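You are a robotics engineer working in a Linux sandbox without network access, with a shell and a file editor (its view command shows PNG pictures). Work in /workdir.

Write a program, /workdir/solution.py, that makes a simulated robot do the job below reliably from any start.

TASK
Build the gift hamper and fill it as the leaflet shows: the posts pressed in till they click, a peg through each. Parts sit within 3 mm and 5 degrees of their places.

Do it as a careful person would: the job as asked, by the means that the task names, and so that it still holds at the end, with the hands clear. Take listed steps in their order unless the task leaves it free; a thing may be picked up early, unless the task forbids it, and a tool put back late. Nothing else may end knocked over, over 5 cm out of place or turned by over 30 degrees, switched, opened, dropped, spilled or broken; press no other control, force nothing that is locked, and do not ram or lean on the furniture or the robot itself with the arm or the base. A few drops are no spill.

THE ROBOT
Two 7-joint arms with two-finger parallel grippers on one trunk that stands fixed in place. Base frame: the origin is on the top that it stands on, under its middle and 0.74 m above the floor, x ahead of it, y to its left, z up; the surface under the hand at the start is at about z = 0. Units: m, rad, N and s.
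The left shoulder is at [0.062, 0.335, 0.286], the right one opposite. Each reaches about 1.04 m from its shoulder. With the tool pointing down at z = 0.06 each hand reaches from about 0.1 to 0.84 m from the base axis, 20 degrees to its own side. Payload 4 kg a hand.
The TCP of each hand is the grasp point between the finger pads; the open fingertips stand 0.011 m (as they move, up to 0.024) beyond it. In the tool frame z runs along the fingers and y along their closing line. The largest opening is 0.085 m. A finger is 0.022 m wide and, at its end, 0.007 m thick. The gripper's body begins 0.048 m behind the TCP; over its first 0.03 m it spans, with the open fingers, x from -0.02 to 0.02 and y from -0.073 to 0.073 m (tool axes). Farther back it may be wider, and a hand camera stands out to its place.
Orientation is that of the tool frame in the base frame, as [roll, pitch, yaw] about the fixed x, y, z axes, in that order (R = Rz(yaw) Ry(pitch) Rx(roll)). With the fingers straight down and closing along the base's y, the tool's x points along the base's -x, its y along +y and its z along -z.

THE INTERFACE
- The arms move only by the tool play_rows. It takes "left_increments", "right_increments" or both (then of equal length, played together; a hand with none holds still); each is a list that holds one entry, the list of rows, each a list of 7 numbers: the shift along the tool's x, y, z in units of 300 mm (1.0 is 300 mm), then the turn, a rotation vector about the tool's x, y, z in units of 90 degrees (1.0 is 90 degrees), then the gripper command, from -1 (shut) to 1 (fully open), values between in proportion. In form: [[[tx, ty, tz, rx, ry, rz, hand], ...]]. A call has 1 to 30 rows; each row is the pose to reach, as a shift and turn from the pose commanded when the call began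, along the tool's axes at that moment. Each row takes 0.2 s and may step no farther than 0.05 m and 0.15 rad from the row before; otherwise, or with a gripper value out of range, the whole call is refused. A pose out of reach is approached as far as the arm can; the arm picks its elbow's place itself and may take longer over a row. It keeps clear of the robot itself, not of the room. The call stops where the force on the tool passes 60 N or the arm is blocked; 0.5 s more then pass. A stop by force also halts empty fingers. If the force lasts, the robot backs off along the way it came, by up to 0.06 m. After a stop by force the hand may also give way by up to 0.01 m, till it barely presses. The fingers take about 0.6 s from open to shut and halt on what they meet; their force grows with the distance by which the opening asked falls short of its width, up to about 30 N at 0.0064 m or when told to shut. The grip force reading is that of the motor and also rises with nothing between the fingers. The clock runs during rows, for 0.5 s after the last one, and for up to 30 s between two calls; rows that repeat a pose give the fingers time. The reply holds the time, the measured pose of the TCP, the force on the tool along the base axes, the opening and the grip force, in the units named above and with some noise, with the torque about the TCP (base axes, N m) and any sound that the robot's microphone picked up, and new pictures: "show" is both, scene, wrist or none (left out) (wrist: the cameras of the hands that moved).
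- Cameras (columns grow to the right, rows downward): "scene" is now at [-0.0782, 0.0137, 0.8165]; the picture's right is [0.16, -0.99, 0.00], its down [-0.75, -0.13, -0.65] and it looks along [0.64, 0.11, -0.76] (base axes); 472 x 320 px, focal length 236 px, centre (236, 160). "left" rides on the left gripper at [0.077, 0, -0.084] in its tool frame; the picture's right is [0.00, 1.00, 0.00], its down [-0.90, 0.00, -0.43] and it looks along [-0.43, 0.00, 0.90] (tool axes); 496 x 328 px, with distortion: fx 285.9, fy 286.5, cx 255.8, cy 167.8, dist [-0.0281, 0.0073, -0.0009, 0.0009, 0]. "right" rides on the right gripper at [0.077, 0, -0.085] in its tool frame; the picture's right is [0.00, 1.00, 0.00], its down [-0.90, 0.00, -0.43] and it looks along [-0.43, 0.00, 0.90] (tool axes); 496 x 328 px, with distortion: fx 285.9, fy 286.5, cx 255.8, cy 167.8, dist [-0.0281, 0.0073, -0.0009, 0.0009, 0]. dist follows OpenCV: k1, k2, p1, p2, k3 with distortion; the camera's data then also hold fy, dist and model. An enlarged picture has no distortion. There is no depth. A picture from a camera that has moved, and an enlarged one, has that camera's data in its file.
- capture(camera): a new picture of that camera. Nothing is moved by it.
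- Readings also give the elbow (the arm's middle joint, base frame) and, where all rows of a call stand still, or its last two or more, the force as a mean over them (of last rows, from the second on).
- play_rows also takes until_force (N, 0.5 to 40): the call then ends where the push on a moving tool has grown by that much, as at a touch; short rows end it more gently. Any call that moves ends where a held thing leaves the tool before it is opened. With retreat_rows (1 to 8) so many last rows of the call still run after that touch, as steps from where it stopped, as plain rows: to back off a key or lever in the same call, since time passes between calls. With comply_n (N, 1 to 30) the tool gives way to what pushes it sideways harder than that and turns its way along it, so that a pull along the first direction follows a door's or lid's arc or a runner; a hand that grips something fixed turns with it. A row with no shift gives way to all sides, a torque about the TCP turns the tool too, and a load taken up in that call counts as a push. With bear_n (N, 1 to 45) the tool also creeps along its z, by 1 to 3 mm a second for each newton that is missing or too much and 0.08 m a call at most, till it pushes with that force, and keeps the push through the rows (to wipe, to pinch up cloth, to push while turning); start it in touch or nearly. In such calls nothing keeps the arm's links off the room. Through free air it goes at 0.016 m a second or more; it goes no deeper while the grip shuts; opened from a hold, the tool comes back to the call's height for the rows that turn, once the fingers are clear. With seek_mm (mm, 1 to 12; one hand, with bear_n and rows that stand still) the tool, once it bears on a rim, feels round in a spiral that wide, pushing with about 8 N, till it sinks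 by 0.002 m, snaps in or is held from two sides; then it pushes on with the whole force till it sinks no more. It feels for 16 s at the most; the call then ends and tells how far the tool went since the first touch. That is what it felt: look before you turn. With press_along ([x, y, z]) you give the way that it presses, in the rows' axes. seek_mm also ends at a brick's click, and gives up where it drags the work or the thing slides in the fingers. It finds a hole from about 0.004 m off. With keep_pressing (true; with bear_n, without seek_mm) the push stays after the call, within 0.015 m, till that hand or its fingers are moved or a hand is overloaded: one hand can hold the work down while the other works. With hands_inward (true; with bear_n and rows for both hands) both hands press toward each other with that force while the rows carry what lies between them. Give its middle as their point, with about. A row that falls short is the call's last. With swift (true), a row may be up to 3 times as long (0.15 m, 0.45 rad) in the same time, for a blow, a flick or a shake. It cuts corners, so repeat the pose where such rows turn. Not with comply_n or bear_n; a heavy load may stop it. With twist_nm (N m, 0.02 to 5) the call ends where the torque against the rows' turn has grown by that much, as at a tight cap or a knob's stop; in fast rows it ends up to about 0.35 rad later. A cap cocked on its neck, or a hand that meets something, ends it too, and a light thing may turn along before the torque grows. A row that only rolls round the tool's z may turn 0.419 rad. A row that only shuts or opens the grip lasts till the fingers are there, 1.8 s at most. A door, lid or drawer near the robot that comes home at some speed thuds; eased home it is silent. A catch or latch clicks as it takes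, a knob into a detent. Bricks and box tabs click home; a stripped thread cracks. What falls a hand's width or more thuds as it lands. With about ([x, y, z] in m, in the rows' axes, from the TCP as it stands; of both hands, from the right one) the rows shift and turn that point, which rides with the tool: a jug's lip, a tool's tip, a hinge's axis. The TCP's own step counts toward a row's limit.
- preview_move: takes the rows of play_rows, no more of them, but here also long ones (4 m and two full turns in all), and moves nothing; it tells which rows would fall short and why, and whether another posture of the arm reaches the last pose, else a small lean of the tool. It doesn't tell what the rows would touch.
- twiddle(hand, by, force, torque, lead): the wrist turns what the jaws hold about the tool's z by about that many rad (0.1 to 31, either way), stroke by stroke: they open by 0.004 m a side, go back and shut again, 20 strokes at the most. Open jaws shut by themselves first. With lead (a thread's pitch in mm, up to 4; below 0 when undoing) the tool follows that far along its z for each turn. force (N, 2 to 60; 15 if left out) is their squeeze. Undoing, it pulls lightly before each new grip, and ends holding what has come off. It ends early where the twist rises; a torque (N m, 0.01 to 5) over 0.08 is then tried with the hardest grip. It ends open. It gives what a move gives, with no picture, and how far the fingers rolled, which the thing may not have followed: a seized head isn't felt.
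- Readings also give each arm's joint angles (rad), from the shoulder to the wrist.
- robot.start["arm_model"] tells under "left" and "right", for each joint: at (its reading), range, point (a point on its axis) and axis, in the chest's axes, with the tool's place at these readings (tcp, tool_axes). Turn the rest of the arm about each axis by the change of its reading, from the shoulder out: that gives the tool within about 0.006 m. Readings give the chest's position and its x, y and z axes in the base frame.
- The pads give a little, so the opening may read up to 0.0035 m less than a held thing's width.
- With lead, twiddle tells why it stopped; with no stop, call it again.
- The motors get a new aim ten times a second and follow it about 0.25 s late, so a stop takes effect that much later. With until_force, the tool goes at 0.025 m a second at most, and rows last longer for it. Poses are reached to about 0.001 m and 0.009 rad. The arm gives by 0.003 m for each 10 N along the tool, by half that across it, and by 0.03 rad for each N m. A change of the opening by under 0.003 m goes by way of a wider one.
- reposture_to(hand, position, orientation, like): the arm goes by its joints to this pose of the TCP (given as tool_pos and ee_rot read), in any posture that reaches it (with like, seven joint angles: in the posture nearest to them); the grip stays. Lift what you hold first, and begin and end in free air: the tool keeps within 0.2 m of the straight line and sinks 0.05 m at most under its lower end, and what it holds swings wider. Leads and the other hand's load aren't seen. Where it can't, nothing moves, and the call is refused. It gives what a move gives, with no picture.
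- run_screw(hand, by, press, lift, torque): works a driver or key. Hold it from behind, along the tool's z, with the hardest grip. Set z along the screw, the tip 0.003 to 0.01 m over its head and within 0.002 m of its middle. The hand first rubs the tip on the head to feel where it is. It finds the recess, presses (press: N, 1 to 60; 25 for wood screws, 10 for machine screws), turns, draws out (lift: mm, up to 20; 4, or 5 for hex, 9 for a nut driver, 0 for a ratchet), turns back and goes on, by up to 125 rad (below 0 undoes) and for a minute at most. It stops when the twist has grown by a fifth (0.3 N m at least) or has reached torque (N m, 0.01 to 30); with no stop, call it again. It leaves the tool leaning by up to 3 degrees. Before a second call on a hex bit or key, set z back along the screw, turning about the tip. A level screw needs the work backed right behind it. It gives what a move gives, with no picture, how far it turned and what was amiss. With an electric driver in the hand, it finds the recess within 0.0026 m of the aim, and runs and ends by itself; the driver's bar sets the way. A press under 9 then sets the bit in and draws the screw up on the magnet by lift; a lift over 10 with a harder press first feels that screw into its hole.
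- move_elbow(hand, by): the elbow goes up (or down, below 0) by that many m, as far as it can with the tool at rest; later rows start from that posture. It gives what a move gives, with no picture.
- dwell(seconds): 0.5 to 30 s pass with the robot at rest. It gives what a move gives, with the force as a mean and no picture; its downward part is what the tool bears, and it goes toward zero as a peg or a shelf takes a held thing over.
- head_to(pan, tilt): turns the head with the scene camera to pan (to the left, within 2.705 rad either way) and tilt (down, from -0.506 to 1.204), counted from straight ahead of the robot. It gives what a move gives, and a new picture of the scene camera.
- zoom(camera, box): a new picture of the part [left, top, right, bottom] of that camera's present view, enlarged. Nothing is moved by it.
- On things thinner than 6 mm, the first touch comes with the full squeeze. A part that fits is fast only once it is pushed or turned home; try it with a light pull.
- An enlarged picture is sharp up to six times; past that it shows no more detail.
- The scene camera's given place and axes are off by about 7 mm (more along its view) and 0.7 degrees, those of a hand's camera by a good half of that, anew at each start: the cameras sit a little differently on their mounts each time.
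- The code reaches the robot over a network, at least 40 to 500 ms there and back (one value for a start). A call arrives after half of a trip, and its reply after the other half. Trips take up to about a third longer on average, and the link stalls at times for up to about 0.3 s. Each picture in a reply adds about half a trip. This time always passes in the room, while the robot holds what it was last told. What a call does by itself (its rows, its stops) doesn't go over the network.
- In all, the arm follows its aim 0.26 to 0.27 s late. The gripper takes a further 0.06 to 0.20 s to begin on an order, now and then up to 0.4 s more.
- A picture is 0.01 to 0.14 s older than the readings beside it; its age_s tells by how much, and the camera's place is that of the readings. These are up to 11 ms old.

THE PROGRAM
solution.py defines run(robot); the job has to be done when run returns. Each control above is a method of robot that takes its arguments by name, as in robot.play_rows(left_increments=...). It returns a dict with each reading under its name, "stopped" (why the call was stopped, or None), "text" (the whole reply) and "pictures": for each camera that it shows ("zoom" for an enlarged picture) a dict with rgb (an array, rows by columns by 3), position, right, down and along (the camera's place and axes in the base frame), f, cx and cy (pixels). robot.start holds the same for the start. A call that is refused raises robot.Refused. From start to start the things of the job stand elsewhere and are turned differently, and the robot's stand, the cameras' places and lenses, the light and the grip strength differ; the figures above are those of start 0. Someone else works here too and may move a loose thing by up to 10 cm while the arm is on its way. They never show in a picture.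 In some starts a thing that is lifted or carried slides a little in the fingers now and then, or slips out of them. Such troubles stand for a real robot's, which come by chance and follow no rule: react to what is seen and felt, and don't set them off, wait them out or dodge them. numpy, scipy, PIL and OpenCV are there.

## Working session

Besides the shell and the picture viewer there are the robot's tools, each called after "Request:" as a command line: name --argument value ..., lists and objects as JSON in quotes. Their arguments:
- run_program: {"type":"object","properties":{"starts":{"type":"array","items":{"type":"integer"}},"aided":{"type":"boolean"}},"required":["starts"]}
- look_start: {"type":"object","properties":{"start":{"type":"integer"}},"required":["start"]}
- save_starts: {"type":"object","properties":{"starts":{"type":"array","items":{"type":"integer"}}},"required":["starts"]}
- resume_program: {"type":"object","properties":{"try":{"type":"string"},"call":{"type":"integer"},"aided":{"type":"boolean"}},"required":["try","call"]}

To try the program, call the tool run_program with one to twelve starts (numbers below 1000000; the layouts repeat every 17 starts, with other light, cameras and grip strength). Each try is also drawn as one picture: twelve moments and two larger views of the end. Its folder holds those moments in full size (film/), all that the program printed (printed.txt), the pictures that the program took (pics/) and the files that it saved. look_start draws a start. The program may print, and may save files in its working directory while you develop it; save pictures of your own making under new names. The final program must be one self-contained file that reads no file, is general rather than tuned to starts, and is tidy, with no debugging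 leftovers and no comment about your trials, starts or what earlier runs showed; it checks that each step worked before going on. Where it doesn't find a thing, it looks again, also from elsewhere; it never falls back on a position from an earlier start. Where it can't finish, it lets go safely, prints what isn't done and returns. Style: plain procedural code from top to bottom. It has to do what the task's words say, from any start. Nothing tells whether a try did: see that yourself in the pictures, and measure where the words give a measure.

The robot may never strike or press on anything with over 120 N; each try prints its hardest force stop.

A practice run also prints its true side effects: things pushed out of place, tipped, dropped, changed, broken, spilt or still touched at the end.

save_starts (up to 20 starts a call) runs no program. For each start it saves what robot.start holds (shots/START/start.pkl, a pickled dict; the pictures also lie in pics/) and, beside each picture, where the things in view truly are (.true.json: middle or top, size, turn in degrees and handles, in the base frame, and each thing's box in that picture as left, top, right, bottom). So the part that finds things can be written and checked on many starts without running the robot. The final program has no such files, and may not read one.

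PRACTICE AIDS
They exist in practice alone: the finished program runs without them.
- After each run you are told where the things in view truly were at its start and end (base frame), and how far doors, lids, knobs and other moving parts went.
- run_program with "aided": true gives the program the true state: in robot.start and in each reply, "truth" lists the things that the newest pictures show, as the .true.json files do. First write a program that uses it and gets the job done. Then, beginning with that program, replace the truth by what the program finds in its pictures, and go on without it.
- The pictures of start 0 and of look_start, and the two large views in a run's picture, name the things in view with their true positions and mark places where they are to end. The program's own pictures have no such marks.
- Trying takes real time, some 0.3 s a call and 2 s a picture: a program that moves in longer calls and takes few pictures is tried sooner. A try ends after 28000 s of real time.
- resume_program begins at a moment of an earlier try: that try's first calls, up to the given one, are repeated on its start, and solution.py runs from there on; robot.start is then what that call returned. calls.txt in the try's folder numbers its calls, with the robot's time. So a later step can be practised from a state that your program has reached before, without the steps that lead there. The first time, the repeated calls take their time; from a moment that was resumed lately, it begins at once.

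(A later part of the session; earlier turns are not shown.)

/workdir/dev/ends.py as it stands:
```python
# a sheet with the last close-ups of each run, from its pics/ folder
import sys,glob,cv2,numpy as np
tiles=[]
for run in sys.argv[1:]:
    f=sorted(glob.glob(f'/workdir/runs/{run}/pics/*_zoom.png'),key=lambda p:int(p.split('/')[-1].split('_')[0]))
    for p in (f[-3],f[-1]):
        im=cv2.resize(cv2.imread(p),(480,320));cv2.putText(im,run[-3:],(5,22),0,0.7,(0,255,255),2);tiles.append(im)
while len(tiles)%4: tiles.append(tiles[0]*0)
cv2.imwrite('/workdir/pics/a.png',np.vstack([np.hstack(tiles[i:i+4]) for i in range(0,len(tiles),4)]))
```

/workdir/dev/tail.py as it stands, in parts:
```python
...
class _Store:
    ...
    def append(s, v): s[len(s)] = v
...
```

Request:
run_program --starts '[418,419,509,510,511,512,513,514,515,516,517,518]'

```text
start 418: the program ran to its end; ended at 2127 s after 1144 calls; force stops 0; side effects: none; picture: runs/030_start418/film.png
truly, at the start (base frame, m): hamper plinth middle [0.555, 0.12, 0.008], turned 90.0 degrees; deep hamper tray middle [0.453, 0.355, 0.03], turned 161.0 degrees; shallow hamper tray middle [0.481, -0.101, 0.021], turned 103.0 degrees; long notched divider middle [0.684, 0.105, 0.02], turned 92.0 degrees; short notched divider middle [0.71, 0.106, 0.02], turned 92.0 degrees; plain divider middle [0.762, 0.108, 0.018], turned 92.0 degrees; plain divider middle [0.736, 0.107, 0.018], turned 92.0 degrees; small dark honey jar middle [0.419, 0.114, 0.021], turned 21.0 degrees; small dark honey jar middle [0.418, 0.558, 0.021], turned 25.0 degrees; small pale honey jar middle [0.8, 0.353, 0.021], turned 7.0 degrees; small pale honey jar middle [0.67, 0.274, 0.021], turned 124.0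 degrees; red tea bar middle [0.692, 0.385, 0.012], turned -81.0 degrees; green tea bar middle [0.579, 0.573, 0.012], turned -52.0 degrees; blue tea bar middle [0.761, 0.564, 0.012], turned -149.0 degrees; hamper lid middle [0.463, -0.292, 0.014], turned 180.0 degrees; bamboo peg middle [0.765, -0.243, 0.005], turned 5.0 degrees
truly, at the end (base frame, m): hamper plinth middle [0.555, 0.121, 0.008], turned 90.0 degrees; deep hamper tray middle [0.555, 0.122, 0.041], turned -90.0 degrees; shallow hamper tray middle [0.555, 0.122, 0.086], turned 90.0 degrees; long notched divider middle [0.555, 0.122, 0.035], turned 90.0 degrees; short notched divider middle [0.555, 0.122, 0.035], turned 0.0 degrees; plain divider middle [0.555, 0.148, 0.087], turned 180.0 degrees; plain divider middle [0.556, 0.097, 0.087], turned 0.0 degrees; small dark honey jar middle [0.528, 0.16, 0.041], turned 85.0 degrees; small dark honey jar middle [0.583, 0.085, 0.041], turned 2.0 degrees; small pale honey jar middle [0.584, 0.16, 0.041], turned 8.0 degrees; small pale honey jar middle [0.527, 0.086, 0.041], turned -146.0 degrees; red tea bar middle [0.556, 0.072, 0.086], turned -90.0 degrees; green tea bar middle [0.556, 0.123, 0.086], turned -90.0 degrees; blue tea bar middle [0.557, 0.173, 0.086], turned -90.0 degrees; hamper lid middle [0.555, 0.122, 0.114], turned -90.0 degrees; bamboo peg middle [0.555, 0.032, 0.175], turned -90.0 degrees
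Setback with the plain divider: the plain divider slipped out of the fingers.
Setback with the post: the post did not go in.
Setback with the post: the hamper is not where it was.
Setback with the post: the hamper is not where it was.
Setback with the rail: the rail slipped out of the fingers.
Setback with the peg: the peg slipped out of the fingers.
The hamper is built and filled.

start 419: the program ran to its end; ended at 1730 s after 901 calls; force stops 0; side effects: none; picture: runs/030_start419/film.png
truly, at the start (base frame, m): hamper plinth middle [0.573, 0.13, 0.008], turned 88.0 degrees; deep hamper tray middle [0.462, 0.352, 0.03], turned 88.0 degrees; shallow hamper tray middle [0.493, -0.085, 0.021], turned -178.0 degrees; long notched divider middle [0.693, 0.107, 0.02], turned 87.0 degrees; short notched divider middle [0.719, 0.105, 0.02], turned 87.0 degrees; plain divider middle [0.771, 0.103, 0.018], turned 87.0 degrees; plain divider middle [0.745, 0.104, 0.018], turned 87.0 degrees; small dark honey jar middle [0.662, 0.293, 0.021], turned 67.0 degrees; small dark honey jar middle [0.761, 0.356, 0.021], turned -49.0 degrees; small pale honey jar middle [0.789, 0.261, 0.021], turned -36.0 degrees; small pale honey jar middle [0.674, 0.617, 0.021], turned 42.0 degrees; red tea bar middle [0.692, 0.471, 0.012], turned 138.0 degrees; green tea bar middle [0.395, 0.519, 0.012], turned -170.0 degrees; blue tea bar middle [0.495, 0.563, 0.012], turned 0.0 degrees; hamper lid middle [0.606, -0.313, 0.014], turned 165.0 degrees; bamboo peg middle [0.766, -0.301, 0.005], turned -12.0 degrees
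truly, at the end (base frame, m): hamper plinth middle [0.574, 0.129, 0.008], turned 88.0 degrees; deep hamper tray middle [0.574, 0.128, 0.041], turned -92.0 degrees; shallow hamper tray middle [0.575, 0.128, 0.086], turned 88.0 degrees; long notched divider middle [0.574, 0.128, 0.035], turned 88.0 degrees; short notched divider middle [0.574, 0.128, 0.035], turned -2.0 degrees; plain divider middle [0.575, 0.153, 0.087], turned 178.0 degrees; plain divider middle [0.574, 0.103, 0.087], turned 178.0 degrees; small dark honey jar middle [0.548, 0.167, 0.041], turned -24.0 degrees; small dark honey jar middle [0.601, 0.089, 0.041], turned -163.0 degrees; small pale honey jar middle [0.604, 0.165, 0.041], turned -38.0 degrees; small pale honey jar middle [0.545, 0.092, 0.041], turned -72.0 degrees; red tea bar middle [0.572, 0.078, 0.086], turned -92.0 degrees; green tea bar middle [0.575, 0.129, 0.086], turned -93.0 degrees; blue tea bar middle [0.577, 0.179, 0.086], turned -93.0 degrees; hamper lid middle [0.574, 0.128, 0.114], turned -92.0 degrees; bamboo peg middle [0.577, 0.217, 0.175], turned -92.0 degrees
Setback with the red bar: the red bar is not where it was.
Setback with the rail: the rail slipped out of the fingers.
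Setback with the peg: the peg slipped out of the fingers.
The hamper is built and filled.

start 509: the program ran to its end; ended at 1823 s after 960 calls; force stops 0; side effects: none; picture: runs/030_start509/film.png
truly, at the start (base frame, m): hamper plinth middle [0.533, 0.162, 0.008], turned 77.0 degrees; deep hamper tray middle [0.442, 0.416, 0.03], turned -115.0 degrees; shallow hamper tray middle [0.514, -0.115, 0.021], turned -87.0 degrees; long notched divider middle [0.703, 0.145, 0.02], turned 82.0 degrees; short notched divider middle [0.729, 0.141, 0.02], turned 82.0 degrees; plain divider middle [0.78, 0.134, 0.018], turned 82.0 degrees; plain divider middle [0.754, 0.138, 0.018], turned 82.0 degrees; small dark honey jar middle [0.6, 0.363, 0.021], turned -78.0 degrees; small dark honey jar middle [0.768, 0.299, 0.021], turned 176.0 degrees; small pale honey jar middle [0.77, 0.391, 0.021], turned 39.0 degrees; small pale honey jar middle [0.683, 0.321, 0.021], turned -21.0 degrees; red tea bar middle [0.742, 0.552, 0.012], turned 126.0 degrees; green tea bar middle [0.408, 0.597, 0.012], turned 60.0 degrees; blue tea bar middle [0.617, 0.579, 0.012], turned -18.0 degrees; hamper lid middle [0.556, -0.327, 0.014], turned -16.0 degrees; hamper handle rail middle [0.768, -0.087, 0.007], turned 85.0 degrees
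truly, at the end (base frame, m): hamper plinth middle [0.534, 0.165, 0.008], turned 78.0 degrees; deep hamper tray middle [0.533, 0.166, 0.041], turned 78.0 degrees; shallow hamper tray middle [0.533, 0.165, 0.086], turned -102.0 degrees; long notched divider middle [0.533, 0.166, 0.035], turned -102.0 degrees; short notched divider middle [0.533, 0.166, 0.035], turned -12.0 degrees; plain divider middle [0.539, 0.19, 0.087], turned 168.0 degrees; plain divider middle [0.528, 0.141, 0.087], turned 168.0 degrees; small dark honey jar middle [0.512, 0.209, 0.041], turned -23.0 degrees; small dark honey jar middle [0.553, 0.124, 0.041], turned 164.0 degrees; small pale honey jar middle [0.568, 0.197, 0.041], turned -63.0 degrees; small pale honey jar middle [0.497, 0.135, 0.041], turned -145.0 degrees; red tea bar middle [0.522, 0.115, 0.086], turned 78.0 degrees; green tea bar middle [0.533, 0.166, 0.086], turned -102.0 degrees; blue tea bar middle [0.543, 0.214, 0.086], turned -102.0 degrees; hamper lid middle [0.533, 0.166, 0.114], turned 78.0 degrees; bamboo peg middle [0.516, 0.081, 0.175], turned -102.0 degrees
Setback with the deep tray: the hamper is not where it was.
Setback with the post: the post slipped out of the fingers.
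The hamper is built and filled.

start 510: the program ran to its end; ended at 1602 s after 904 calls; force stops 0; side effects: none; picture: runs/030_start510/film.png
truly, at the start (base frame, m): hamper plinth middle [0.512, 0.126, 0.008], turned 100.0 degrees; deep hamper tray middle [0.491, 0.374, 0.03], turned 106.0 degrees; shallow hamper tray middle [0.484, -0.096, 0.021], turned 86.0 degrees; long notched divider middle [0.654, 0.087, 0.02], turned 95.0 degrees; short notched divider middle [0.68, 0.089, 0.02], turned 95.0 degrees; plain divider middle [0.732, 0.094, 0.018], turned 95.0 degrees; plain divider middle [0.706, 0.092, 0.018], turned 95.0 degrees; small dark honey jar middle [0.663, 0.355, 0.021], turned 152.0 degrees; small dark honey jar middle [0.78, 0.431, 0.021], turned 68.0 degrees; small pale honey jar middle [0.675, 0.224, 0.021], turned -88.0 degrees; small pale honey jar middle [0.76, 0.31, 0.021], turned -124.0 degrees; red tea bar middle [0.706, 0.559, 0.012], turned -177.0 degrees; green tea bar middle [0.432, 0.561, 0.012], turned -17.0 degrees; blue tea bar middle [0.642, 0.46, 0.012], turned 3.0 degrees; hamper lid middle [0.549, -0.313, 0.014], turned -167.0 degrees; bamboo peg middle [0.764, -0.243, 0.005], turned -124.0 degrees
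truly, at the end (base frame, m): hamper plinth middle [0.512, 0.127, 0.008], turned 101.0 degrees; deep hamper tray middle [0.512, 0.128, 0.041], turned 101.0 degrees; shallow hamper tray middle [0.511, 0.128, 0.086], turned -79.0 degrees; long notched divider middle [0.512, 0.128, 0.035], turned -79.0 degrees; short notched divider middle [0.512, 0.128, 0.035], turned -169.0 degrees; plain divider middle [0.506, 0.153, 0.087], turned -169.0 degrees; plain divider middle [0.516, 0.103, 0.087], turned 11.0 degrees; small dark honey jar middle [0.477, 0.16, 0.041], turned 163.0 degrees; small dark honey jar middle [0.547, 0.096, 0.041], turned -131.0 degrees; small pale honey jar middle [0.49, 0.086, 0.041], turned -77.0 degrees; small pale honey jar middle [0.532, 0.17, 0.041], turned -68.0 degrees; red tea bar middle [0.521, 0.079, 0.086], turned 101.0 degrees; green tea bar middle [0.512, 0.128, 0.086], turned -79.0 degrees; blue tea bar middle [0.503, 0.179, 0.086], turned -80.0 degrees; hamper lid middle [0.512, 0.128, 0.114], turned -79.0 degrees; bamboo peg middle [0.527, 0.041, 0.175], turned -79.0 degrees
Setback with the dark jar: the dark jar slipped out of the fingers.
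Setback with the shallow tray: the shallow tray slipped out of the fingers.
The hamper is built and filled.

start 511: the program ran to its end; ended at 1794 s after 867 calls; force stops 0; side effects: none; picture: runs/030_start511/film.png
truly, at the start (base frame, m): hamper plinth middle [0.516, 0.107, 0.008], turned 91.0 degrees; deep hamper tray middle [0.461, 0.346, 0.03], turned -21.0 degrees; shallow hamper tray middle [0.509, -0.113, 0.021], turned 85.0 degrees; long notched divider middle [0.656, 0.122, 0.02], turned 86.0 degrees; short notched divider middle [0.682, 0.12, 0.02], turned 86.0 degrees; plain divider middle [0.734, 0.116, 0.018], turned 86.0 degrees; plain divider middle [0.708, 0.118, 0.018], turned 86.0 degrees; small dark honey jar middle [0.751, 0.279, 0.021], turned 145.0 degrees; small dark honey jar middle [0.435, 0.589, 0.021], turned -38.0 degrees; small pale honey jar middle [0.623, 0.436, 0.021], turned -36.0 degrees; small pale honey jar middle [0.722, 0.382, 0.021], turned 61.0 degrees; red tea bar middle [0.733, 0.537, 0.012], turned 50.0 degrees; green tea bar middle [0.455, 0.473, 0.012], turned 92.0 degrees; blue tea bar middle [0.587, 0.622, 0.012], turned -50.0 degrees; hamper lid middle [0.513, -0.309, 0.014], turned -109.0 degrees; hamper handle rail middle [0.781, -0.088, 0.007], turned 86.0 degrees
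truly, at the end (base frame, m): hamper plinth middle [0.517, 0.106, 0.008], turned 91.0 degrees; deep hamper tray middle [0.516, 0.105, 0.041], turned -89.0 degrees; shallow hamper tray middle [0.516, 0.105, 0.086], turned -89.0 degrees; long notched divider middle [0.516, 0.105, 0.035], turned 91.0 degrees; short notched divider middle [0.517, 0.105, 0.035], turned 1.0 degrees; plain divider middle [0.516, 0.13, 0.087], turned 1.0 degrees; plain divider middle [0.517, 0.079, 0.087], turned 1.0 degrees; small dark honey jar middle [0.546, 0.068, 0.041], turned 146.0 degrees; small dark honey jar middle [0.488, 0.142, 0.041], turned -104.0 degrees; small pale honey jar middle [0.545, 0.143, 0.041], turned -103.0 degrees; small pale honey jar middle [0.489, 0.067, 0.041], turned -51.0 degrees; red tea bar middle [0.518, 0.054, 0.086], turned 91.0 degrees; green tea bar middle [0.518, 0.105, 0.086], turned 91.0 degrees; blue tea bar middle [0.516, 0.156, 0.086], turned -89.0 degrees; hamper lid middle [0.516, 0.105, 0.114], turned 91.0 degrees; bamboo peg middle [0.518, 0.018, 0.175], turned 91.0 degrees
The hamper is built and filled.

start 512: the program ran to its end; ended at 1856 s after 915 calls; force stops 0; side effects: none; picture: runs/030_start512/film.png
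truly, at the start (base frame, m): hamper plinth middle [0.566, 0.114, 0.008], turned 88.0 degrees; deep hamper tray middle [0.439, 0.335, 0.03], turned -84.0 degrees; shallow hamper tray middle [0.494, -0.097, 0.021], turned 85.0 degrees; long notched divider middle [0.686, 0.151, 0.02], turned 93.0 degrees; short notched divider middle [0.712, 0.152, 0.02], turned 93.0 degrees; plain divider middle [0.764, 0.155, 0.018], turned 93.0 degrees; plain divider middle [0.738, 0.153, 0.018], turned 93.0 degrees; small dark honey jar middle [0.69, 0.293, 0.021], turned -66.0 degrees; small dark honey jar middle [0.447, 0.072, 0.021], turned -175.0 degrees; small pale honey jar middle [0.778, 0.292, 0.021], turned 24.0 degrees; small pale honey jar middle [0.589, 0.389, 0.021], turned -179.0 degrees; red tea bar middle [0.754, 0.473, 0.012], turned -153.0 degrees; green tea bar middle [0.502, 0.506, 0.012], turned 85.0 degrees; blue tea bar middle [0.62, 0.491, 0.012], turned 162.0 degrees; hamper lid middle [0.588, -0.304, 0.014], turned -73.0 degrees; bamboo peg middle [0.715, -0.363, 0.005], turned 98.0 degrees
truly, at the end (base frame, m): hamper plinth middle [0.566, 0.112, 0.008], turned 88.0 degrees; deep hamper tray middle [0.566, 0.113, 0.041], turned -92.0 degrees; shallow hamper tray middle [0.566, 0.112, 0.086], turned 88.0 degrees; long notched divider middle [0.566, 0.113, 0.035], turned 88.0 degrees; short notched divider middle [0.566, 0.113, 0.035], turned 178.0 degrees; plain divider middle [0.566, 0.138, 0.087], turned 178.0 degrees; plain divider middle [0.565, 0.087, 0.087], turned 178.0 degrees; small dark honey jar middle [0.593, 0.073, 0.041], turned -45.0 degrees; small dark honey jar middle [0.539, 0.151, 0.041], turned -155.0 degrees; small pale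 honey jar middle [0.595, 0.149, 0.041], turned -1.0 degrees; small pale honey jar middle [0.536, 0.076, 0.041], turned 178.0 degrees; red tea bar middle [0.564, 0.061, 0.086], turned -92.0 degrees; green tea bar middle [0.566, 0.113, 0.086], turned 89.0 degrees; blue tea bar middle [0.568, 0.163, 0.086], turned -93.0 degrees; hamper lid middle [0.565, 0.112, 0.114], turned -92.0 degrees; bamboo peg middle [0.569, 0.2, 0.175], turned -92.0 degrees
Setback with the plain divider: no plain divider was found.
Setback with the post: the post is not where it was.
The hamper is built and filled.

start 513: the program ran to its end; ended at 1317 s after 775 calls; force stops 0; side effects: none; picture: runs/030_start513/film.png
truly, at the start (base frame, m): hamper plinth middle [0.537, 0.115, 0.008], turned 91.0 degrees; deep hamper tray middle [0.468, 0.321, 0.03], turned 15.0 degrees; shallow hamper tray middle [0.499, -0.097, 0.021], turned 80.0 degrees; long notched divider middle [0.703, 0.174, 0.02], turned 101.0 degrees; short notched divider middle [0.728, 0.179, 0.02], turned 101.0 degrees; plain divider middle [0.779, 0.188, 0.018], turned 101.0 degrees; plain divider middle [0.754, 0.183, 0.018], turned 101.0 degrees; small dark honey jar middle [0.407, 0.482, 0.021], turned -35.0 degrees; small dark honey jar middle [0.547, 0.489, 0.021], turned -150.0 degrees; small pale honey jar middle [0.611, 0.273, 0.021], turned 146.0 degrees; small pale honey jar middle [0.463, 0.569, 0.021], turned -143.0 degrees; red tea bar middle [0.725, 0.36, 0.012], turned 158.0 degrees; green tea bar middle [0.642, 0.467, 0.012], turned 7.0 degrees; blue tea bar middle [0.723, 0.513, 0.012], turned -160.0 degrees; hamper lid middle [0.493, -0.319, 0.014], turned 108.0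 degrees; bamboo peg middle [0.669, -0.362, 0.005], turned 102.0 degrees
truly, at the end (base frame, m): hamper plinth middle [0.537, 0.116, 0.008], turned 92.0 degrees; deep hamper tray middle [0.537, 0.115, 0.041], turned 91.0 degrees; shallow hamper tray middle [0.537, 0.115, 0.086], turned -89.0 degrees; long notched divider middle [0.537, 0.115, 0.035], turned 91.0 degrees; short notched divider middle [0.537, 0.115, 0.035], turned 1.0 degrees; plain divider middle [0.536, 0.14, 0.087], turned -179.0 degrees; plain divider middle [0.537, 0.09, 0.087], turned -179.0 degrees; small dark honey jar middle [0.566, 0.079, 0.041], turned -33.0 degrees; small dark honey jar middle [0.507, 0.152, 0.041], turned -148.0 degrees; small pale honey jar middle [0.509, 0.077, 0.041], turned -123.0 degrees; small pale honey jar middle [0.564, 0.154, 0.041], turned -120.0 degrees; red tea bar middle [0.538, 0.065, 0.086], turned 92.0 degrees; green tea bar middle [0.536, 0.116, 0.086], turned -88.0 degrees; blue tea bar middle [0.534, 0.166, 0.086], turned -90.0 degrees; hamper lid middle [0.537, 0.115, 0.114], turned 91.0 degrees; bamboo peg middle [0.54, 0.028, 0.175], turned 92.0 degrees
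The hamper is built and filled.

start 514: the program ran to its end; ended at 1495 s after 866 calls; force stops 0; side effects: none; picture: runs/030_start514/film.png
truly, at the start (base frame, m): hamper plinth middle [0.525, 0.127, 0.008], turned -177.0 degrees; deep hamper tray middle [0.448, 0.321, 0.03], turned 172.0 degrees; shallow hamper tray middle [0.512, -0.074, 0.021], turned 72.0 degrees; long notched divider middle [0.702, 0.114, 0.02], turned 88.0 degrees; short notched divider middle [0.728, 0.113, 0.02], turned 88.0 degrees; plain divider middle [0.78, 0.111, 0.018], turned 88.0 degrees; plain divider middle [0.754, 0.112, 0.018], turned 88.0 degrees; small dark honey jar middle [0.76, 0.262, 0.021], turned -26.0 degrees; small dark honey jar middle [0.454, 0.448, 0.021], turned 76.0 degrees; small pale honey jar middle [0.597, 0.261, 0.021], turned -144.0 degrees; small pale honey jar middle [0.483, 0.517, 0.021], turned 177.0 degrees; red tea bar middle [0.72, 0.421, 0.012], turned -114.0 degrees; green tea bar middle [0.766, 0.523, 0.012], turned 62.0 degrees; blue tea bar middle [0.62, 0.587, 0.012], turned -93.0 degrees; hamper lid middle [0.56, -0.323, 0.014], turned -92.0 degrees; bamboo peg middle [0.741, -0.382, 0.005], turned 116.0 degrees
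truly, at the end (base frame, m): hamper plinth middle [0.523, 0.126, 0.008], turned -177.0 degrees; deep hamper tray middle [0.523, 0.127, 0.041], turned -177.0 degrees; shallow hamper tray middle [0.523, 0.127, 0.086], turned 3.0 degrees; long notched divider middle [0.523, 0.127, 0.035], turned 3.0 degrees; short notched divider middle [0.522, 0.127, 0.035], turned 93.0 degrees; plain divider middle [0.498, 0.126, 0.087], turned 93.0 degrees; plain divider middle [0.548, 0.129, 0.087], turned 93.0 degrees; small dark honey jar middle [0.559, 0.157, 0.041], turned -91.0 degrees; small dark honey jar middle [0.487, 0.096, 0.041], turned 146.0 degrees; small pale honey jar middle [0.483, 0.153, 0.041], turned 61.0 degrees; small pale honey jar middle [0.561, 0.1, 0.041], turned 89.0 degrees; red tea bar middle [0.573, 0.129, 0.086], turned -177.0 degrees; green tea bar middle [0.522, 0.127, 0.086], turned 2.0 degrees; blue tea bar middle [0.471, 0.124, 0.086], turned -178.0 degrees; hamper lid middle [0.522, 0.127, 0.114], turned -177.0 degrees; bamboo peg middle [0.435, 0.122, 0.175], turned -178.0 degrees
The hamper is built and filled.

start 515: the program ran to its end; ended at 1345 s after 796 calls; force stops 0; side effects: none; picture: runs/030_start515/film.png
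truly, at the start (base frame, m): hamper plinth middle [0.516, 0.124, 0.008], turned 79.0 degrees; deep hamper tray middle [0.518, 0.34, 0.03], turned 90.0 degrees; shallow hamper tray middle [0.516, -0.094, 0.021], turned 96.0 degrees; long notched divider middle [0.715, 0.178, 0.02], turned 85.0 degrees; short notched divider middle [0.741, 0.176, 0.02], turned 85.0 degrees; plain divider middle [0.793, 0.171, 0.018], turned 85.0 degrees; plain divider middle [0.767, 0.173, 0.018], turned 85.0 degrees; small dark honey jar middle [0.766, 0.462, 0.021], turned 170.0 degrees; small dark honey jar middle [0.635, 0.295, 0.021], turned 57.0 degrees; small pale honey jar middle [0.797, 0.345, 0.021], turned -142.0 degrees; small pale honey jar middle [0.659, 0.372, 0.021], turned 100.0 degrees; red tea bar middle [0.7, 0.511, 0.012], turned 178.0 degrees; green tea bar middle [0.44, 0.501, 0.012], turned -179.0 degrees; blue tea bar middle [0.574, 0.529, 0.012], turned -23.0 degrees; hamper lid middle [0.528, -0.29, 0.014], turned -89.0 degrees; bamboo peg middle [0.782, -0.273, 0.005], turned 114.0 degrees
truly, at the end (base frame, m): hamper plinth middle [0.516, 0.123, 0.008], turned 79.0 degrees; deep hamper tray middle [0.515, 0.123, 0.041], turned 79.0 degrees; shallow hamper tray middle [0.515, 0.123, 0.086], turned 80.0 degrees; long notched divider middle [0.515, 0.123, 0.035], turned 79.0 degrees; short notched divider middle [0.515, 0.123, 0.035], turned -11.0 degrees; plain divider middle [0.52, 0.148, 0.087], turned 169.0 degrees; plain divider middle [0.51, 0.098, 0.087], turned 170.0 degrees; small dark honey jar middle [0.536, 0.081, 0.041], turned -153.0 degrees; small dark honey jar middle [0.493, 0.165, 0.041], turned 136.0 degrees; small pale honey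 jar middle [0.55, 0.155, 0.041], turned -152.0 degrees; small pale honey jar middle [0.48, 0.091, 0.041], turned 0.0 degrees; red tea bar middle [0.506, 0.073, 0.086], turned -101.0 degrees; green tea bar middle [0.515, 0.122, 0.086], turned -101.0 degrees; blue tea bar middle [0.525, 0.174, 0.086], turned -101.0 degrees; hamper lid middle [0.514, 0.123, 0.114], turned -100.0 degrees; bamboo peg middle [0.5, 0.037, 0.175], turned -100.0 degrees
Setback with the dark jar: the dark jar is not where it was.
The hamper is built and filled.

start 516: the program ran to its end; ended at 1417 s after 809 calls; force stops 0; side effects: none; picture: runs/030_start516/film.png
truly, at the start (base frame, m): hamper plinth middle [0.567, 0.131, 0.008], turned 92.0 degrees; deep hamper tray middle [0.489, 0.344, 0.03], turned 89.0 degrees; shallow hamper tray middle [0.513, -0.081, 0.021], turned 97.0 degrees; long notched divider middle [0.692, 0.164, 0.02], turned 80.0 degrees; short notched divider middle [0.717, 0.16, 0.02], turned 80.0 degrees; plain divider middle [0.768, 0.15, 0.018], turned 80.0 degrees; plain divider middle [0.743, 0.155, 0.018], turned 80.0 degrees; small dark honey jar middle [0.435, 0.166, 0.021], turned 76.0 degrees; small dark honey jar middle [0.788, 0.481, 0.021], turned -59.0 degrees; small pale honey jar middle [0.67, 0.319, 0.021], turned 14.0 degrees; small pale honey jar middle [0.746, 0.372, 0.021], turned -106.0 degrees; red tea bar middle [0.688, 0.556, 0.012], turned 174.0 degrees; green tea bar middle [0.491, 0.546, 0.012], turned -157.0 degrees; blue tea bar middle [0.657, 0.428, 0.012], turned 168.0 degrees; hamper lid middle [0.497, -0.291, 0.014], turned 98.0 degrees; bamboo peg middle [0.629, -0.248, 0.005], turned 51.0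 degrees
truly, at the end (base frame, m): hamper plinth middle [0.567, 0.133, 0.008], turned 92.0 degrees; deep hamper tray middle [0.566, 0.134, 0.041], turned 92.0 degrees; shallow hamper tray middle [0.566, 0.133, 0.086], turned -88.0 degrees; long notched divider middle [0.566, 0.133, 0.035], turned -88.0 degrees; short notched divider middle [0.566, 0.134, 0.035], turned -178.0 degrees; plain divider middle [0.565, 0.159, 0.087], turned -178.0 degrees; plain divider middle [0.567, 0.108, 0.087], turned 2.0 degrees; small dark honey jar middle [0.536, 0.169, 0.041], turned 101.0 degrees; small dark honey jar middle [0.596, 0.097, 0.041], turned -80.0 degrees; small pale honey jar middle [0.539, 0.095, 0.041], turned -97.0 degrees; small pale honey jar middle [0.593, 0.172, 0.041], turned -58.0 degrees; red tea bar middle [0.568, 0.083, 0.086], turned 92.0 degrees; green tea bar middle [0.566, 0.133, 0.086], turned -88.0 degrees; blue tea bar middle [0.564, 0.184, 0.086], turned -88.0 degrees; hamper lid middle [0.565, 0.133, 0.114], turned 92.0 degrees; bamboo peg middle [0.571, 0.044, 0.175], turned 93.0 degrees
The hamper is built and filled.

start 517: the program ran to its end; ended at 1790 s after 1012 calls; force stops 0; side effects: none; picture: runs/030_start517/film.png
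truly, at the start (base frame, m): hamper plinth middle [0.513, 0.132, 0.008], turned 93.0 degrees; deep hamper tray middle [0.499, 0.353, 0.03], turned 178.0 degrees; shallow hamper tray middle [0.46, -0.118, 0.021], turned 90.0 degrees; long notched divider middle [0.64, 0.159, 0.02], turned 85.0 degrees; short notched divider middle [0.666, 0.157, 0.02], turned 85.0 degrees; plain divider middle [0.718, 0.152, 0.018], turned 85.0 degrees; plain divider middle [0.692, 0.155, 0.018], turned 85.0 degrees; small dark honey jar middle [0.649, 0.41, 0.021], turned -5.0 degrees; small dark honey jar middle [0.798, 0.272, 0.021], turned 130.0 degrees; small pale honey jar middle [0.646, 0.287, 0.021], turned -41.0 degrees; small pale honey jar middle [0.749, 0.392, 0.021], turned 170.0 degrees; red tea bar middle [0.729, 0.522, 0.012], turned 76.0 degrees; green tea bar middle [0.52, 0.492, 0.012], turned -153.0 degrees; blue tea bar middle [0.619, 0.512, 0.012], turned -178.0 degrees; hamper lid middle [0.528, -0.309, 0.014], turned 104.0 degrees; hamper handle rail middle [0.781, -0.136, 0.007], turned 98.0 degrees
truly, at the end (base frame, m): hamper plinth middle [0.514, 0.132, 0.008], turned 92.0 degrees; deep hamper tray middle [0.513, 0.132, 0.041], turned 93.0 degrees; shallow hamper tray middle [0.514, 0.131, 0.086], turned 93.0 degrees; long notched divider middle [0.513, 0.132, 0.035], turned 93.0 degrees; short notched divider middle [0.514, 0.132, 0.035], turned 3.0 degrees; plain divider middle [0.513, 0.157, 0.087], turned 3.0 degrees; plain divider middle [0.515, 0.106, 0.087], turned 3.0 degrees; small dark honey jar middle [0.483, 0.168, 0.041], turned -93.0 degrees; small dark honey jar middle [0.544, 0.095, 0.041], turned 132.0 degrees; small pale honey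 jar middle [0.487, 0.094, 0.041], turned -61.0 degrees; small pale honey jar middle [0.54, 0.17, 0.041], turned 60.0 degrees; red tea bar middle [0.518, 0.08, 0.086], turned 92.0 degrees; green tea bar middle [0.515, 0.131, 0.086], turned 93.0 degrees; blue tea bar middle [0.513, 0.182, 0.086], turned -88.0 degrees; hamper lid middle [0.513, 0.131, 0.114], turned 93.0 degrees; bamboo peg middle [0.517, 0.045, 0.175], turned 91.0 degrees
Setback with the rail: the rail slipped out of the fingers.
The hamper is built and filled.

start 518: the program ran to its end; ended at 1497 s after 839 calls; force stops 0; side effects: none; picture: runs/030_start518/film.png
truly, at the start (base frame, m): hamper plinth middle [0.532, 0.119, 0.008], turned 90.0 degrees; deep hamper tray middle [0.481, 0.375, 0.03], turned 101.0 degrees; shallow hamper tray middle [0.523, -0.12, 0.021], turned 94.0 degrees; long notched divider middle [0.691, 0.116, 0.02], turned 76.0 degrees; short notched divider middle [0.717, 0.11, 0.02], turned 76.0 degrees; plain divider middle [0.767, 0.097, 0.018], turned 76.0 degrees; plain divider middle [0.742, 0.103, 0.018], turned 76.0 degrees; small dark honey jar middle [0.761, 0.253, 0.021], turned -20.0 degrees; small dark honey jar middle [0.678, 0.262, 0.021], turned 49.0 degrees; small pale honey jar middle [0.67, 0.385, 0.021], turned 154.0 degrees; small pale honey jar middle [0.658, 0.487, 0.021], turned 165.0 degrees; red tea bar middle [0.622, 0.602, 0.012], turned 94.0 degrees; green tea bar middle [0.479, 0.565, 0.012], turned -140.0 degrees; blue tea bar middle [0.753, 0.408, 0.012], turned 12.0 degrees; hamper lid middle [0.553, -0.319, 0.014], turned 18.0 degrees; bamboo peg middle [0.699, -0.241, 0.005], turned 129.0 degrees
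truly, at the end (base frame, m): hamper plinth middle [0.533, 0.118, 0.008], turned 90.0 degrees; deep hamper tray middle [0.533, 0.118, 0.041], turned 90.0 degrees; shallow hamper tray middle [0.532, 0.118, 0.086], turned -90.0 degrees; long notched divider middle [0.532, 0.118, 0.035], turned -90.0 degrees; short notched divider middle [0.532, 0.118, 0.035], turned -180.0 degrees; plain divider middle [0.532, 0.143, 0.087], turned -180.0 degrees; plain divider middle [0.532, 0.092, 0.087], turned 0.0 degrees; small dark honey jar middle [0.561, 0.081, 0.041], turned -133.0 degrees; small dark honey jar middle [0.504, 0.155, 0.041], turned 139.0 degrees; small pale honey jar middle [0.56, 0.156, 0.041], turned 86.0 degrees; small pale honey jar middle [0.504, 0.081, 0.041], turned 53.0 degrees; red tea bar middle [0.533, 0.067, 0.086], turned 91.0 degrees; green tea bar middle [0.533, 0.118, 0.086], turned -90.0 degrees; blue tea bar middle [0.534, 0.169, 0.086], turned 90.0 degrees; hamper lid middle [0.531, 0.117, 0.114], turned 90.0 degrees; bamboo peg middle [0.533, 0.205, 0.175], turned -90.0 degrees
Setback with the pale jar: the pale jar is not where it was.
The hamper is built and filled.
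```

```bash
cd /workdir; cmp solution.py dev/final_030.py && cmp solution.py runs/030_start518/solution.py && echo same; cat > dev/check030.py <<'P'
import numpy as np
T={
418:"P 555 121 90;D 555 122 -90;S 555 122 90;L 555 122 90;H 555 122 0;V 555 148 180;V 556 97 0;d 528 160;d 583 85;p 584 160;p 527 86;r 556 72 -90;g 556 123 -90;b 557 173 -90;I 555 122 -90;G 555 32 -90",
419:"P 574 129 88;D 574 128 -92;S 575 128 88;L 574 128 88;H 574 128 -2;V 575 153 178;V 574 103 178;d 548 167;d 601 89;p 604 165;p 545 92;r 572 78 -92;g 575 129 -93;b 577 179 -93;I 574 128 -92;G 577 217 -92",
509:"P 534 165 78;D 533 166 78;S 533 165 -102;L 533 166 -102;H 533 166 -12;V 539 190 168;V 528 141 168;d 512 209;d 553 124;p 568 197;p 497 135;r 522 115 78;g 533 166 -102;b 543 214 -102;I 533 166 78;G 516 81 -102",
510:"P 512 127 101;D 512 128 101;S 511 128 -79;L 512 128 -79;H 512 128 -169;V 506 153 -169;V 516 103 11;d 477 160;d 547 96;p 490 86;p 532 170;r 521 79 101;g 512 128 -79;b 503 179 -80;I 512 128 -79;G 527 41 -79",
511:"P 517 106 91;D 516 105 -89;S 516 105 -89;L 516 105 91;H 517 105 1;V 516 130 1;V 517 79 1;d 546 68;d 488 142;p 545 143;p 489 67;r 518 54 91;g 518 105 91;b 516 156 -89;I 516 105 91;G 518 18 91",
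512:"P 566 112 88;D 566 113 -92;S 566 112 88;L 566 113 88;H 566 113 178;V 566 138 178;V 565 87 178;d 593 73;d 539 151;p 595 149;p 536 76;r 564 61 -92;g 566 113 89;b 568 163 -93;I 565 112 -92;G 569 200 -92",
513:"P 537 116 92;D 537 115 91;S 537 115 -89;L 537 115 91;H 537 115 1;V 536 140 -179;V 537 90 -179;d 566 79;d 507 152;p 509 77;p 564 154;r 538 65 92;g 536 116 -88;b 534 166 -90;I 537 115 91;G 540 28 92",
514:"P 523 126 -177;D 523 127 -177;S 523 127 3;L 523 127 3;H 522 127 93;V 498 126 93;V 548 129 93;d 559 157;d 487 96;p 483 153;p 561 100;r 573 129 -177;g 522 127 2;b 471 124 -178;I 522 127 -177;G 435 122 -178",
515:"P 516 123 79;D 515 123 79;S 515 123 80;L 515 123 79;H 515 123 -11;V 520 148 169;V 510 98 170;d 536 81;d 493 165;p 550 155;p 480 91;r 506 73 -101;g 515 122 -101;b 525 174 -101;I 514 123 -100;G 500 37 -100",
516:"P 567 133 92;D 566 134 92;S 566 133 -88;L 566 133 -88;H 566 134 -178;V 565 159 -178;V 567 108 2;d 536 169;d 596 97;p 539 95;p 593 172;r 568 83 92;g 566 133 -88;b 564 184 -88;I 565 133 92;G 571 44 93",
517:"P 514 132 92;D 513 132 93;S 514 131 93;L 513 132 93;H 514 132 3;V 513 157 3;V 515 106 3;d 483 168;d 544 95;p 487 94;p 540 170;r 518 80 92;g 515 131 93;b 513 182 -88;I 513 131 93;G 517 45 91",
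518:"P 533 118 90;D 533 118 90;S 532 118 -90;L 532 118 -90;H 532 118 -180;V 532 143 -180;V 532 92 0;d 561 81;d 504 155;p 560 156;p 504 81;r 533 67 91;g 533 118 -90;b 534 169 90;I 531 117 90;G 533 205 -90"}
SEAT={'D':[(0,0)],'S':[(0,0)],'L':[(0,0)],'H':[(0,0)],'I':[(0,0)],'V':[(-25.3,0),(25.3,0)],'p':[(-37.5,28.5),(37.5,-28.5)],'d':[(37.5,28.5),(-37.5,-28.5)],'r':[(-50.7,0)],'g':[(0,0)],'b':[(50.7,0)],'G':[(-88,0),(88,0)]}
for s,t in T.items():
    rows=[r.split() for r in t.split(';')];x,y,a=map(float,rows[0][1:]);c,n=np.cos(np.radians(a)),np.sin(np.radians(a));out=[];ang=0
    for r in rows[1:]:
        d=np.array([float(r[1])-x,float(r[2])-y]);l=np.array([c*d[0]+n*d[1],-n*d[0]+c*d[1]])
        out.append((min(np.hypot(*(l-q)) for q in SEAT[r[0]]),r[0]))
        if len(r)>3: ang=max(ang,abs((float(r[3])-a-90*(r[0] in 'HV')+90)%180-90))
    print(s,'worst',[f'{k}:{v:.1f}' for v,k in sorted(out)[::-1][:4]],'angle',ang)
P
python3 dev/check030.py; python3 dev/ends.py $(for s in 418 419 509 510 511 512; do echo 030_start$s; done); cp pics/a.png pics/ends030a.png; python3 dev/ends.py $(for s in 513 514 515 516 517 518; do echo 030_start$s; done); cp pics/a.png pics/ends030b.png
```

```text
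same
418 worst ['p:2.5', 'b:2.4', 'g:2.2', 'd:2.1'] angle 0
419 worst ['d:1.5', 'S:1.4', 'b:1.4', 'V:1.3'] angle 1.0
509 worst ['d:2.4', 'G:2.1', 'p:2.1', 'd:1.9'] angle 0
510 worst ['b:2.3', 'r:1.9', 'G:1.8', 'p:1.7'] angle 1.0
511 worst ['V:1.8', 'g:1.4', 'S:1.4', 'L:1.4'] angle 0
512 worst ['V:1.1', 'g:1.0', 'L:1.0', 'I:1.0'] angle 1.0
513 worst ['b:1.4', 'V:1.3', 'V:1.1', 'g:1.0'] angle 2.0
514 worst ['V:1.7', 'b:1.5', 'g:1.4', 'I:1.4'] angle 1.0
515 worst ['d:2.2', 'I:2.0', 'g:1.4', 'b:1.4'] angle 1.0
516 worst ['I:2.0', 'H:1.4', 'D:1.4', 'G:1.4'] angle 1.0
517 worst ['r:2.6', 'g:1.4', 'I:1.4', 'd:1.3'] angle 1.0
518 worst ['I:2.2', 'p:1.6', 'V:1.2', 'V:1.0'] angle 1.0
```

View /workdir/pics/ends030a.png

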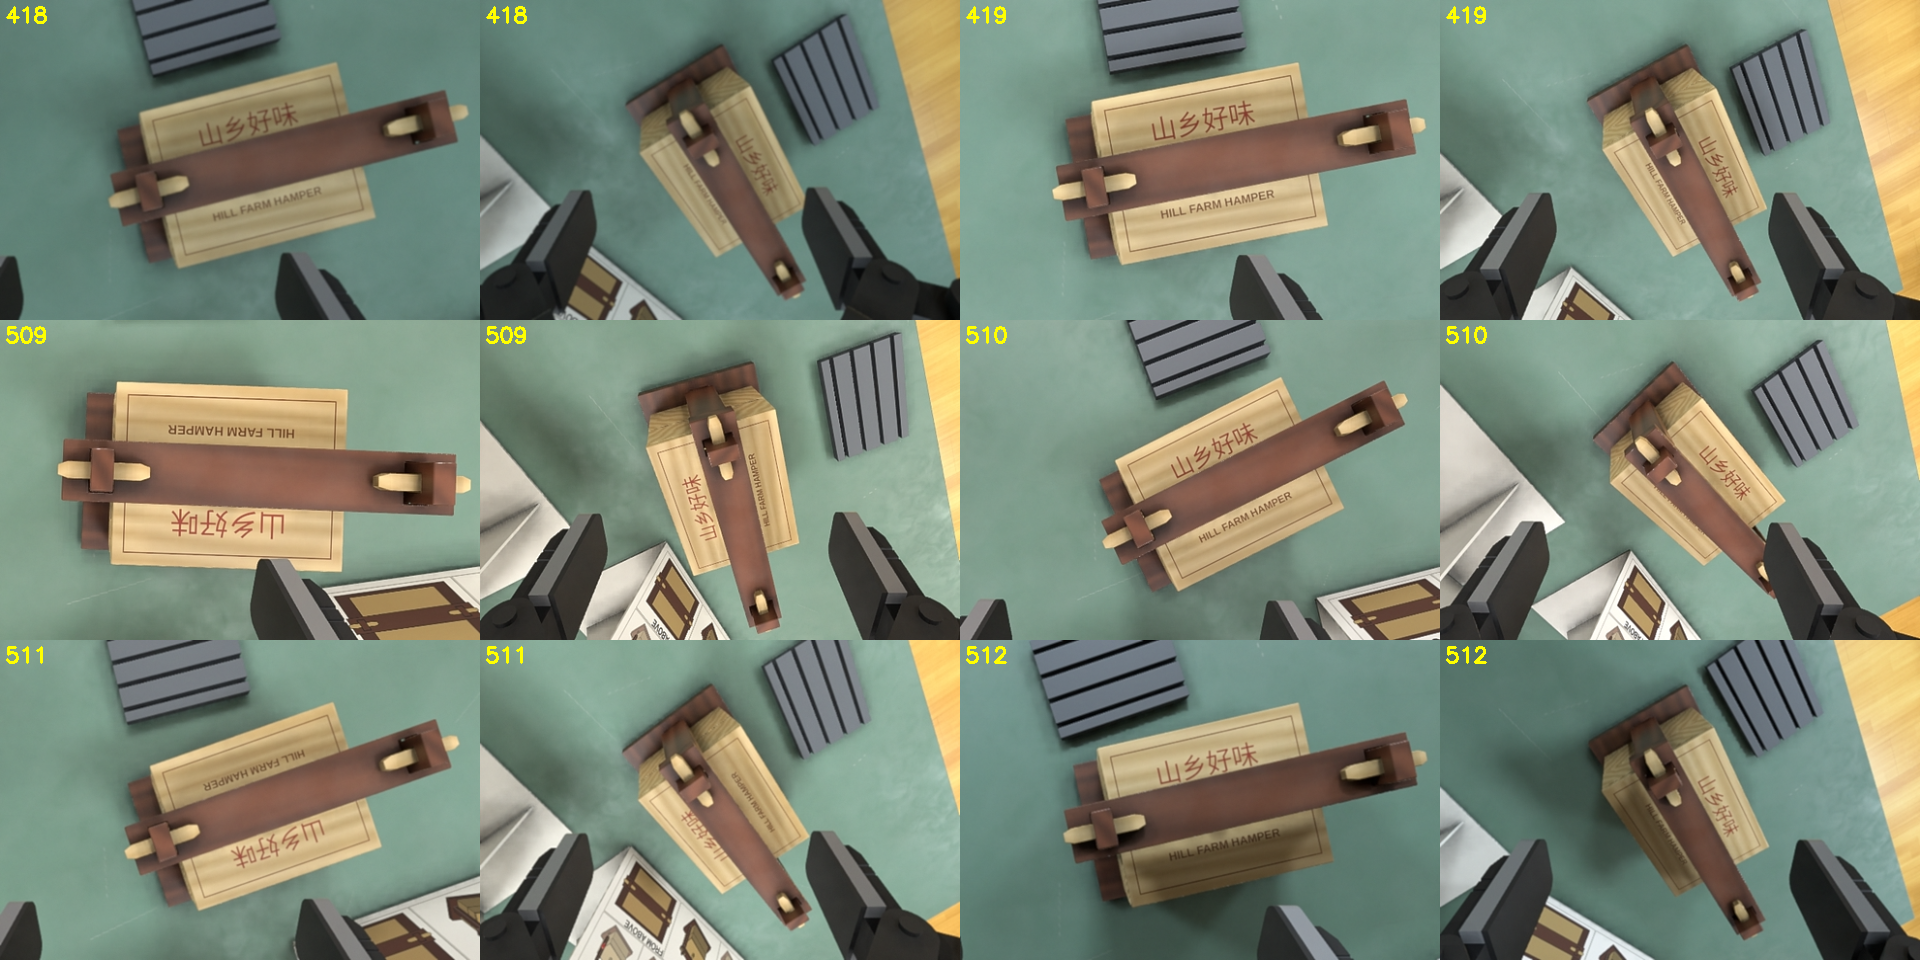

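View /workdir/pics/ends030b.png

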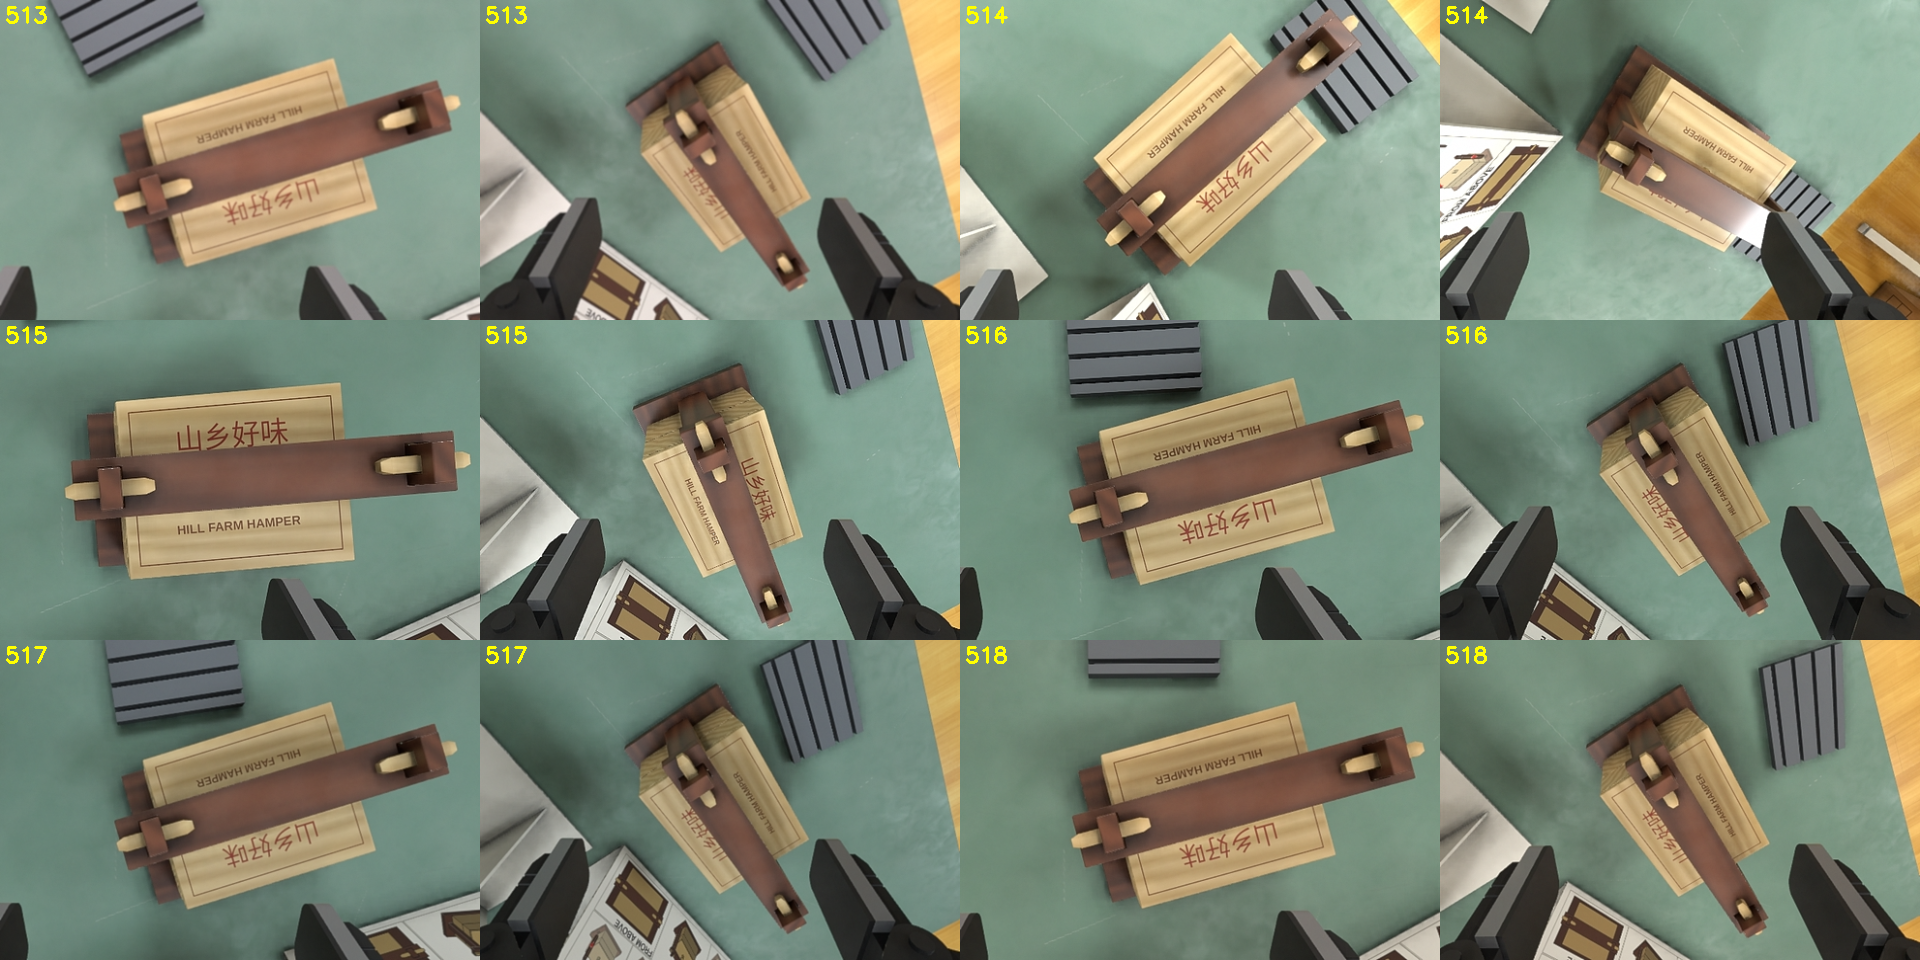

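```bash
cd /workdir; wc -l solution.py; grep -n "open(\|pickle\|truth\|imwrite\|import " solution.py; echo ---; grep -n "print(" solution.py; echo ---; grep -n -i "#.*\(trial\|start [0-9]\|earlier run\|debug\|todo\)" solution.py; awk 'length>120' solution.py | wc -l; cat runs/030_start*/printed.txt | sort | uniq -c
```

```text
2390 solution.py
7:import itertools
9:import cv2
10:import numpy as np
11:from scipy.optimize import linear_sum_assignment
12:from scipy.spatial.transform import Rotation
---
2364:            print(f"Setback with the {job['kind']}: {setback}.")
2377:            print(f"The {hand} hand could not withdraw: {setback}.")
2388:        print(f"The work could not begin: {setback}.")
2390:    print("Not done: " + ", ".join(job["kind"] for job in to_do) + "." if to_do else "The hamper is built and filled.")
---
0
      1 Setback with the dark jar: the dark jar is not where it was.
      1 Setback with the dark jar: the dark jar slipped out of the fingers.
      1 Setback with the deep tray: the hamper is not where it was.
      1 Setback with the pale jar: the pale jar is not where it was.
      2 Setback with the peg: the peg slipped out of the fingers.
      1 Setback with the plain divider: no plain divider was found.
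      1 Setback with the plain divider: the plain divider slipped out of the fingers.
      2 Setback with the post: the hamper is not where it was.
      1 Setback with the post: the post did not go in.
      1 Setback with the post: the post is not where it was.
      1 Setback with the post: the post slipped out of the fingers.
      3 Setback with the rail: the rail slipped out of the fingers.
      1 Setback with the red bar: the red bar is not where it was.
      1 Setback with the shallow tray: the shallow tray slipped out of the fingers.
     12 The hamper is built and filled.
```

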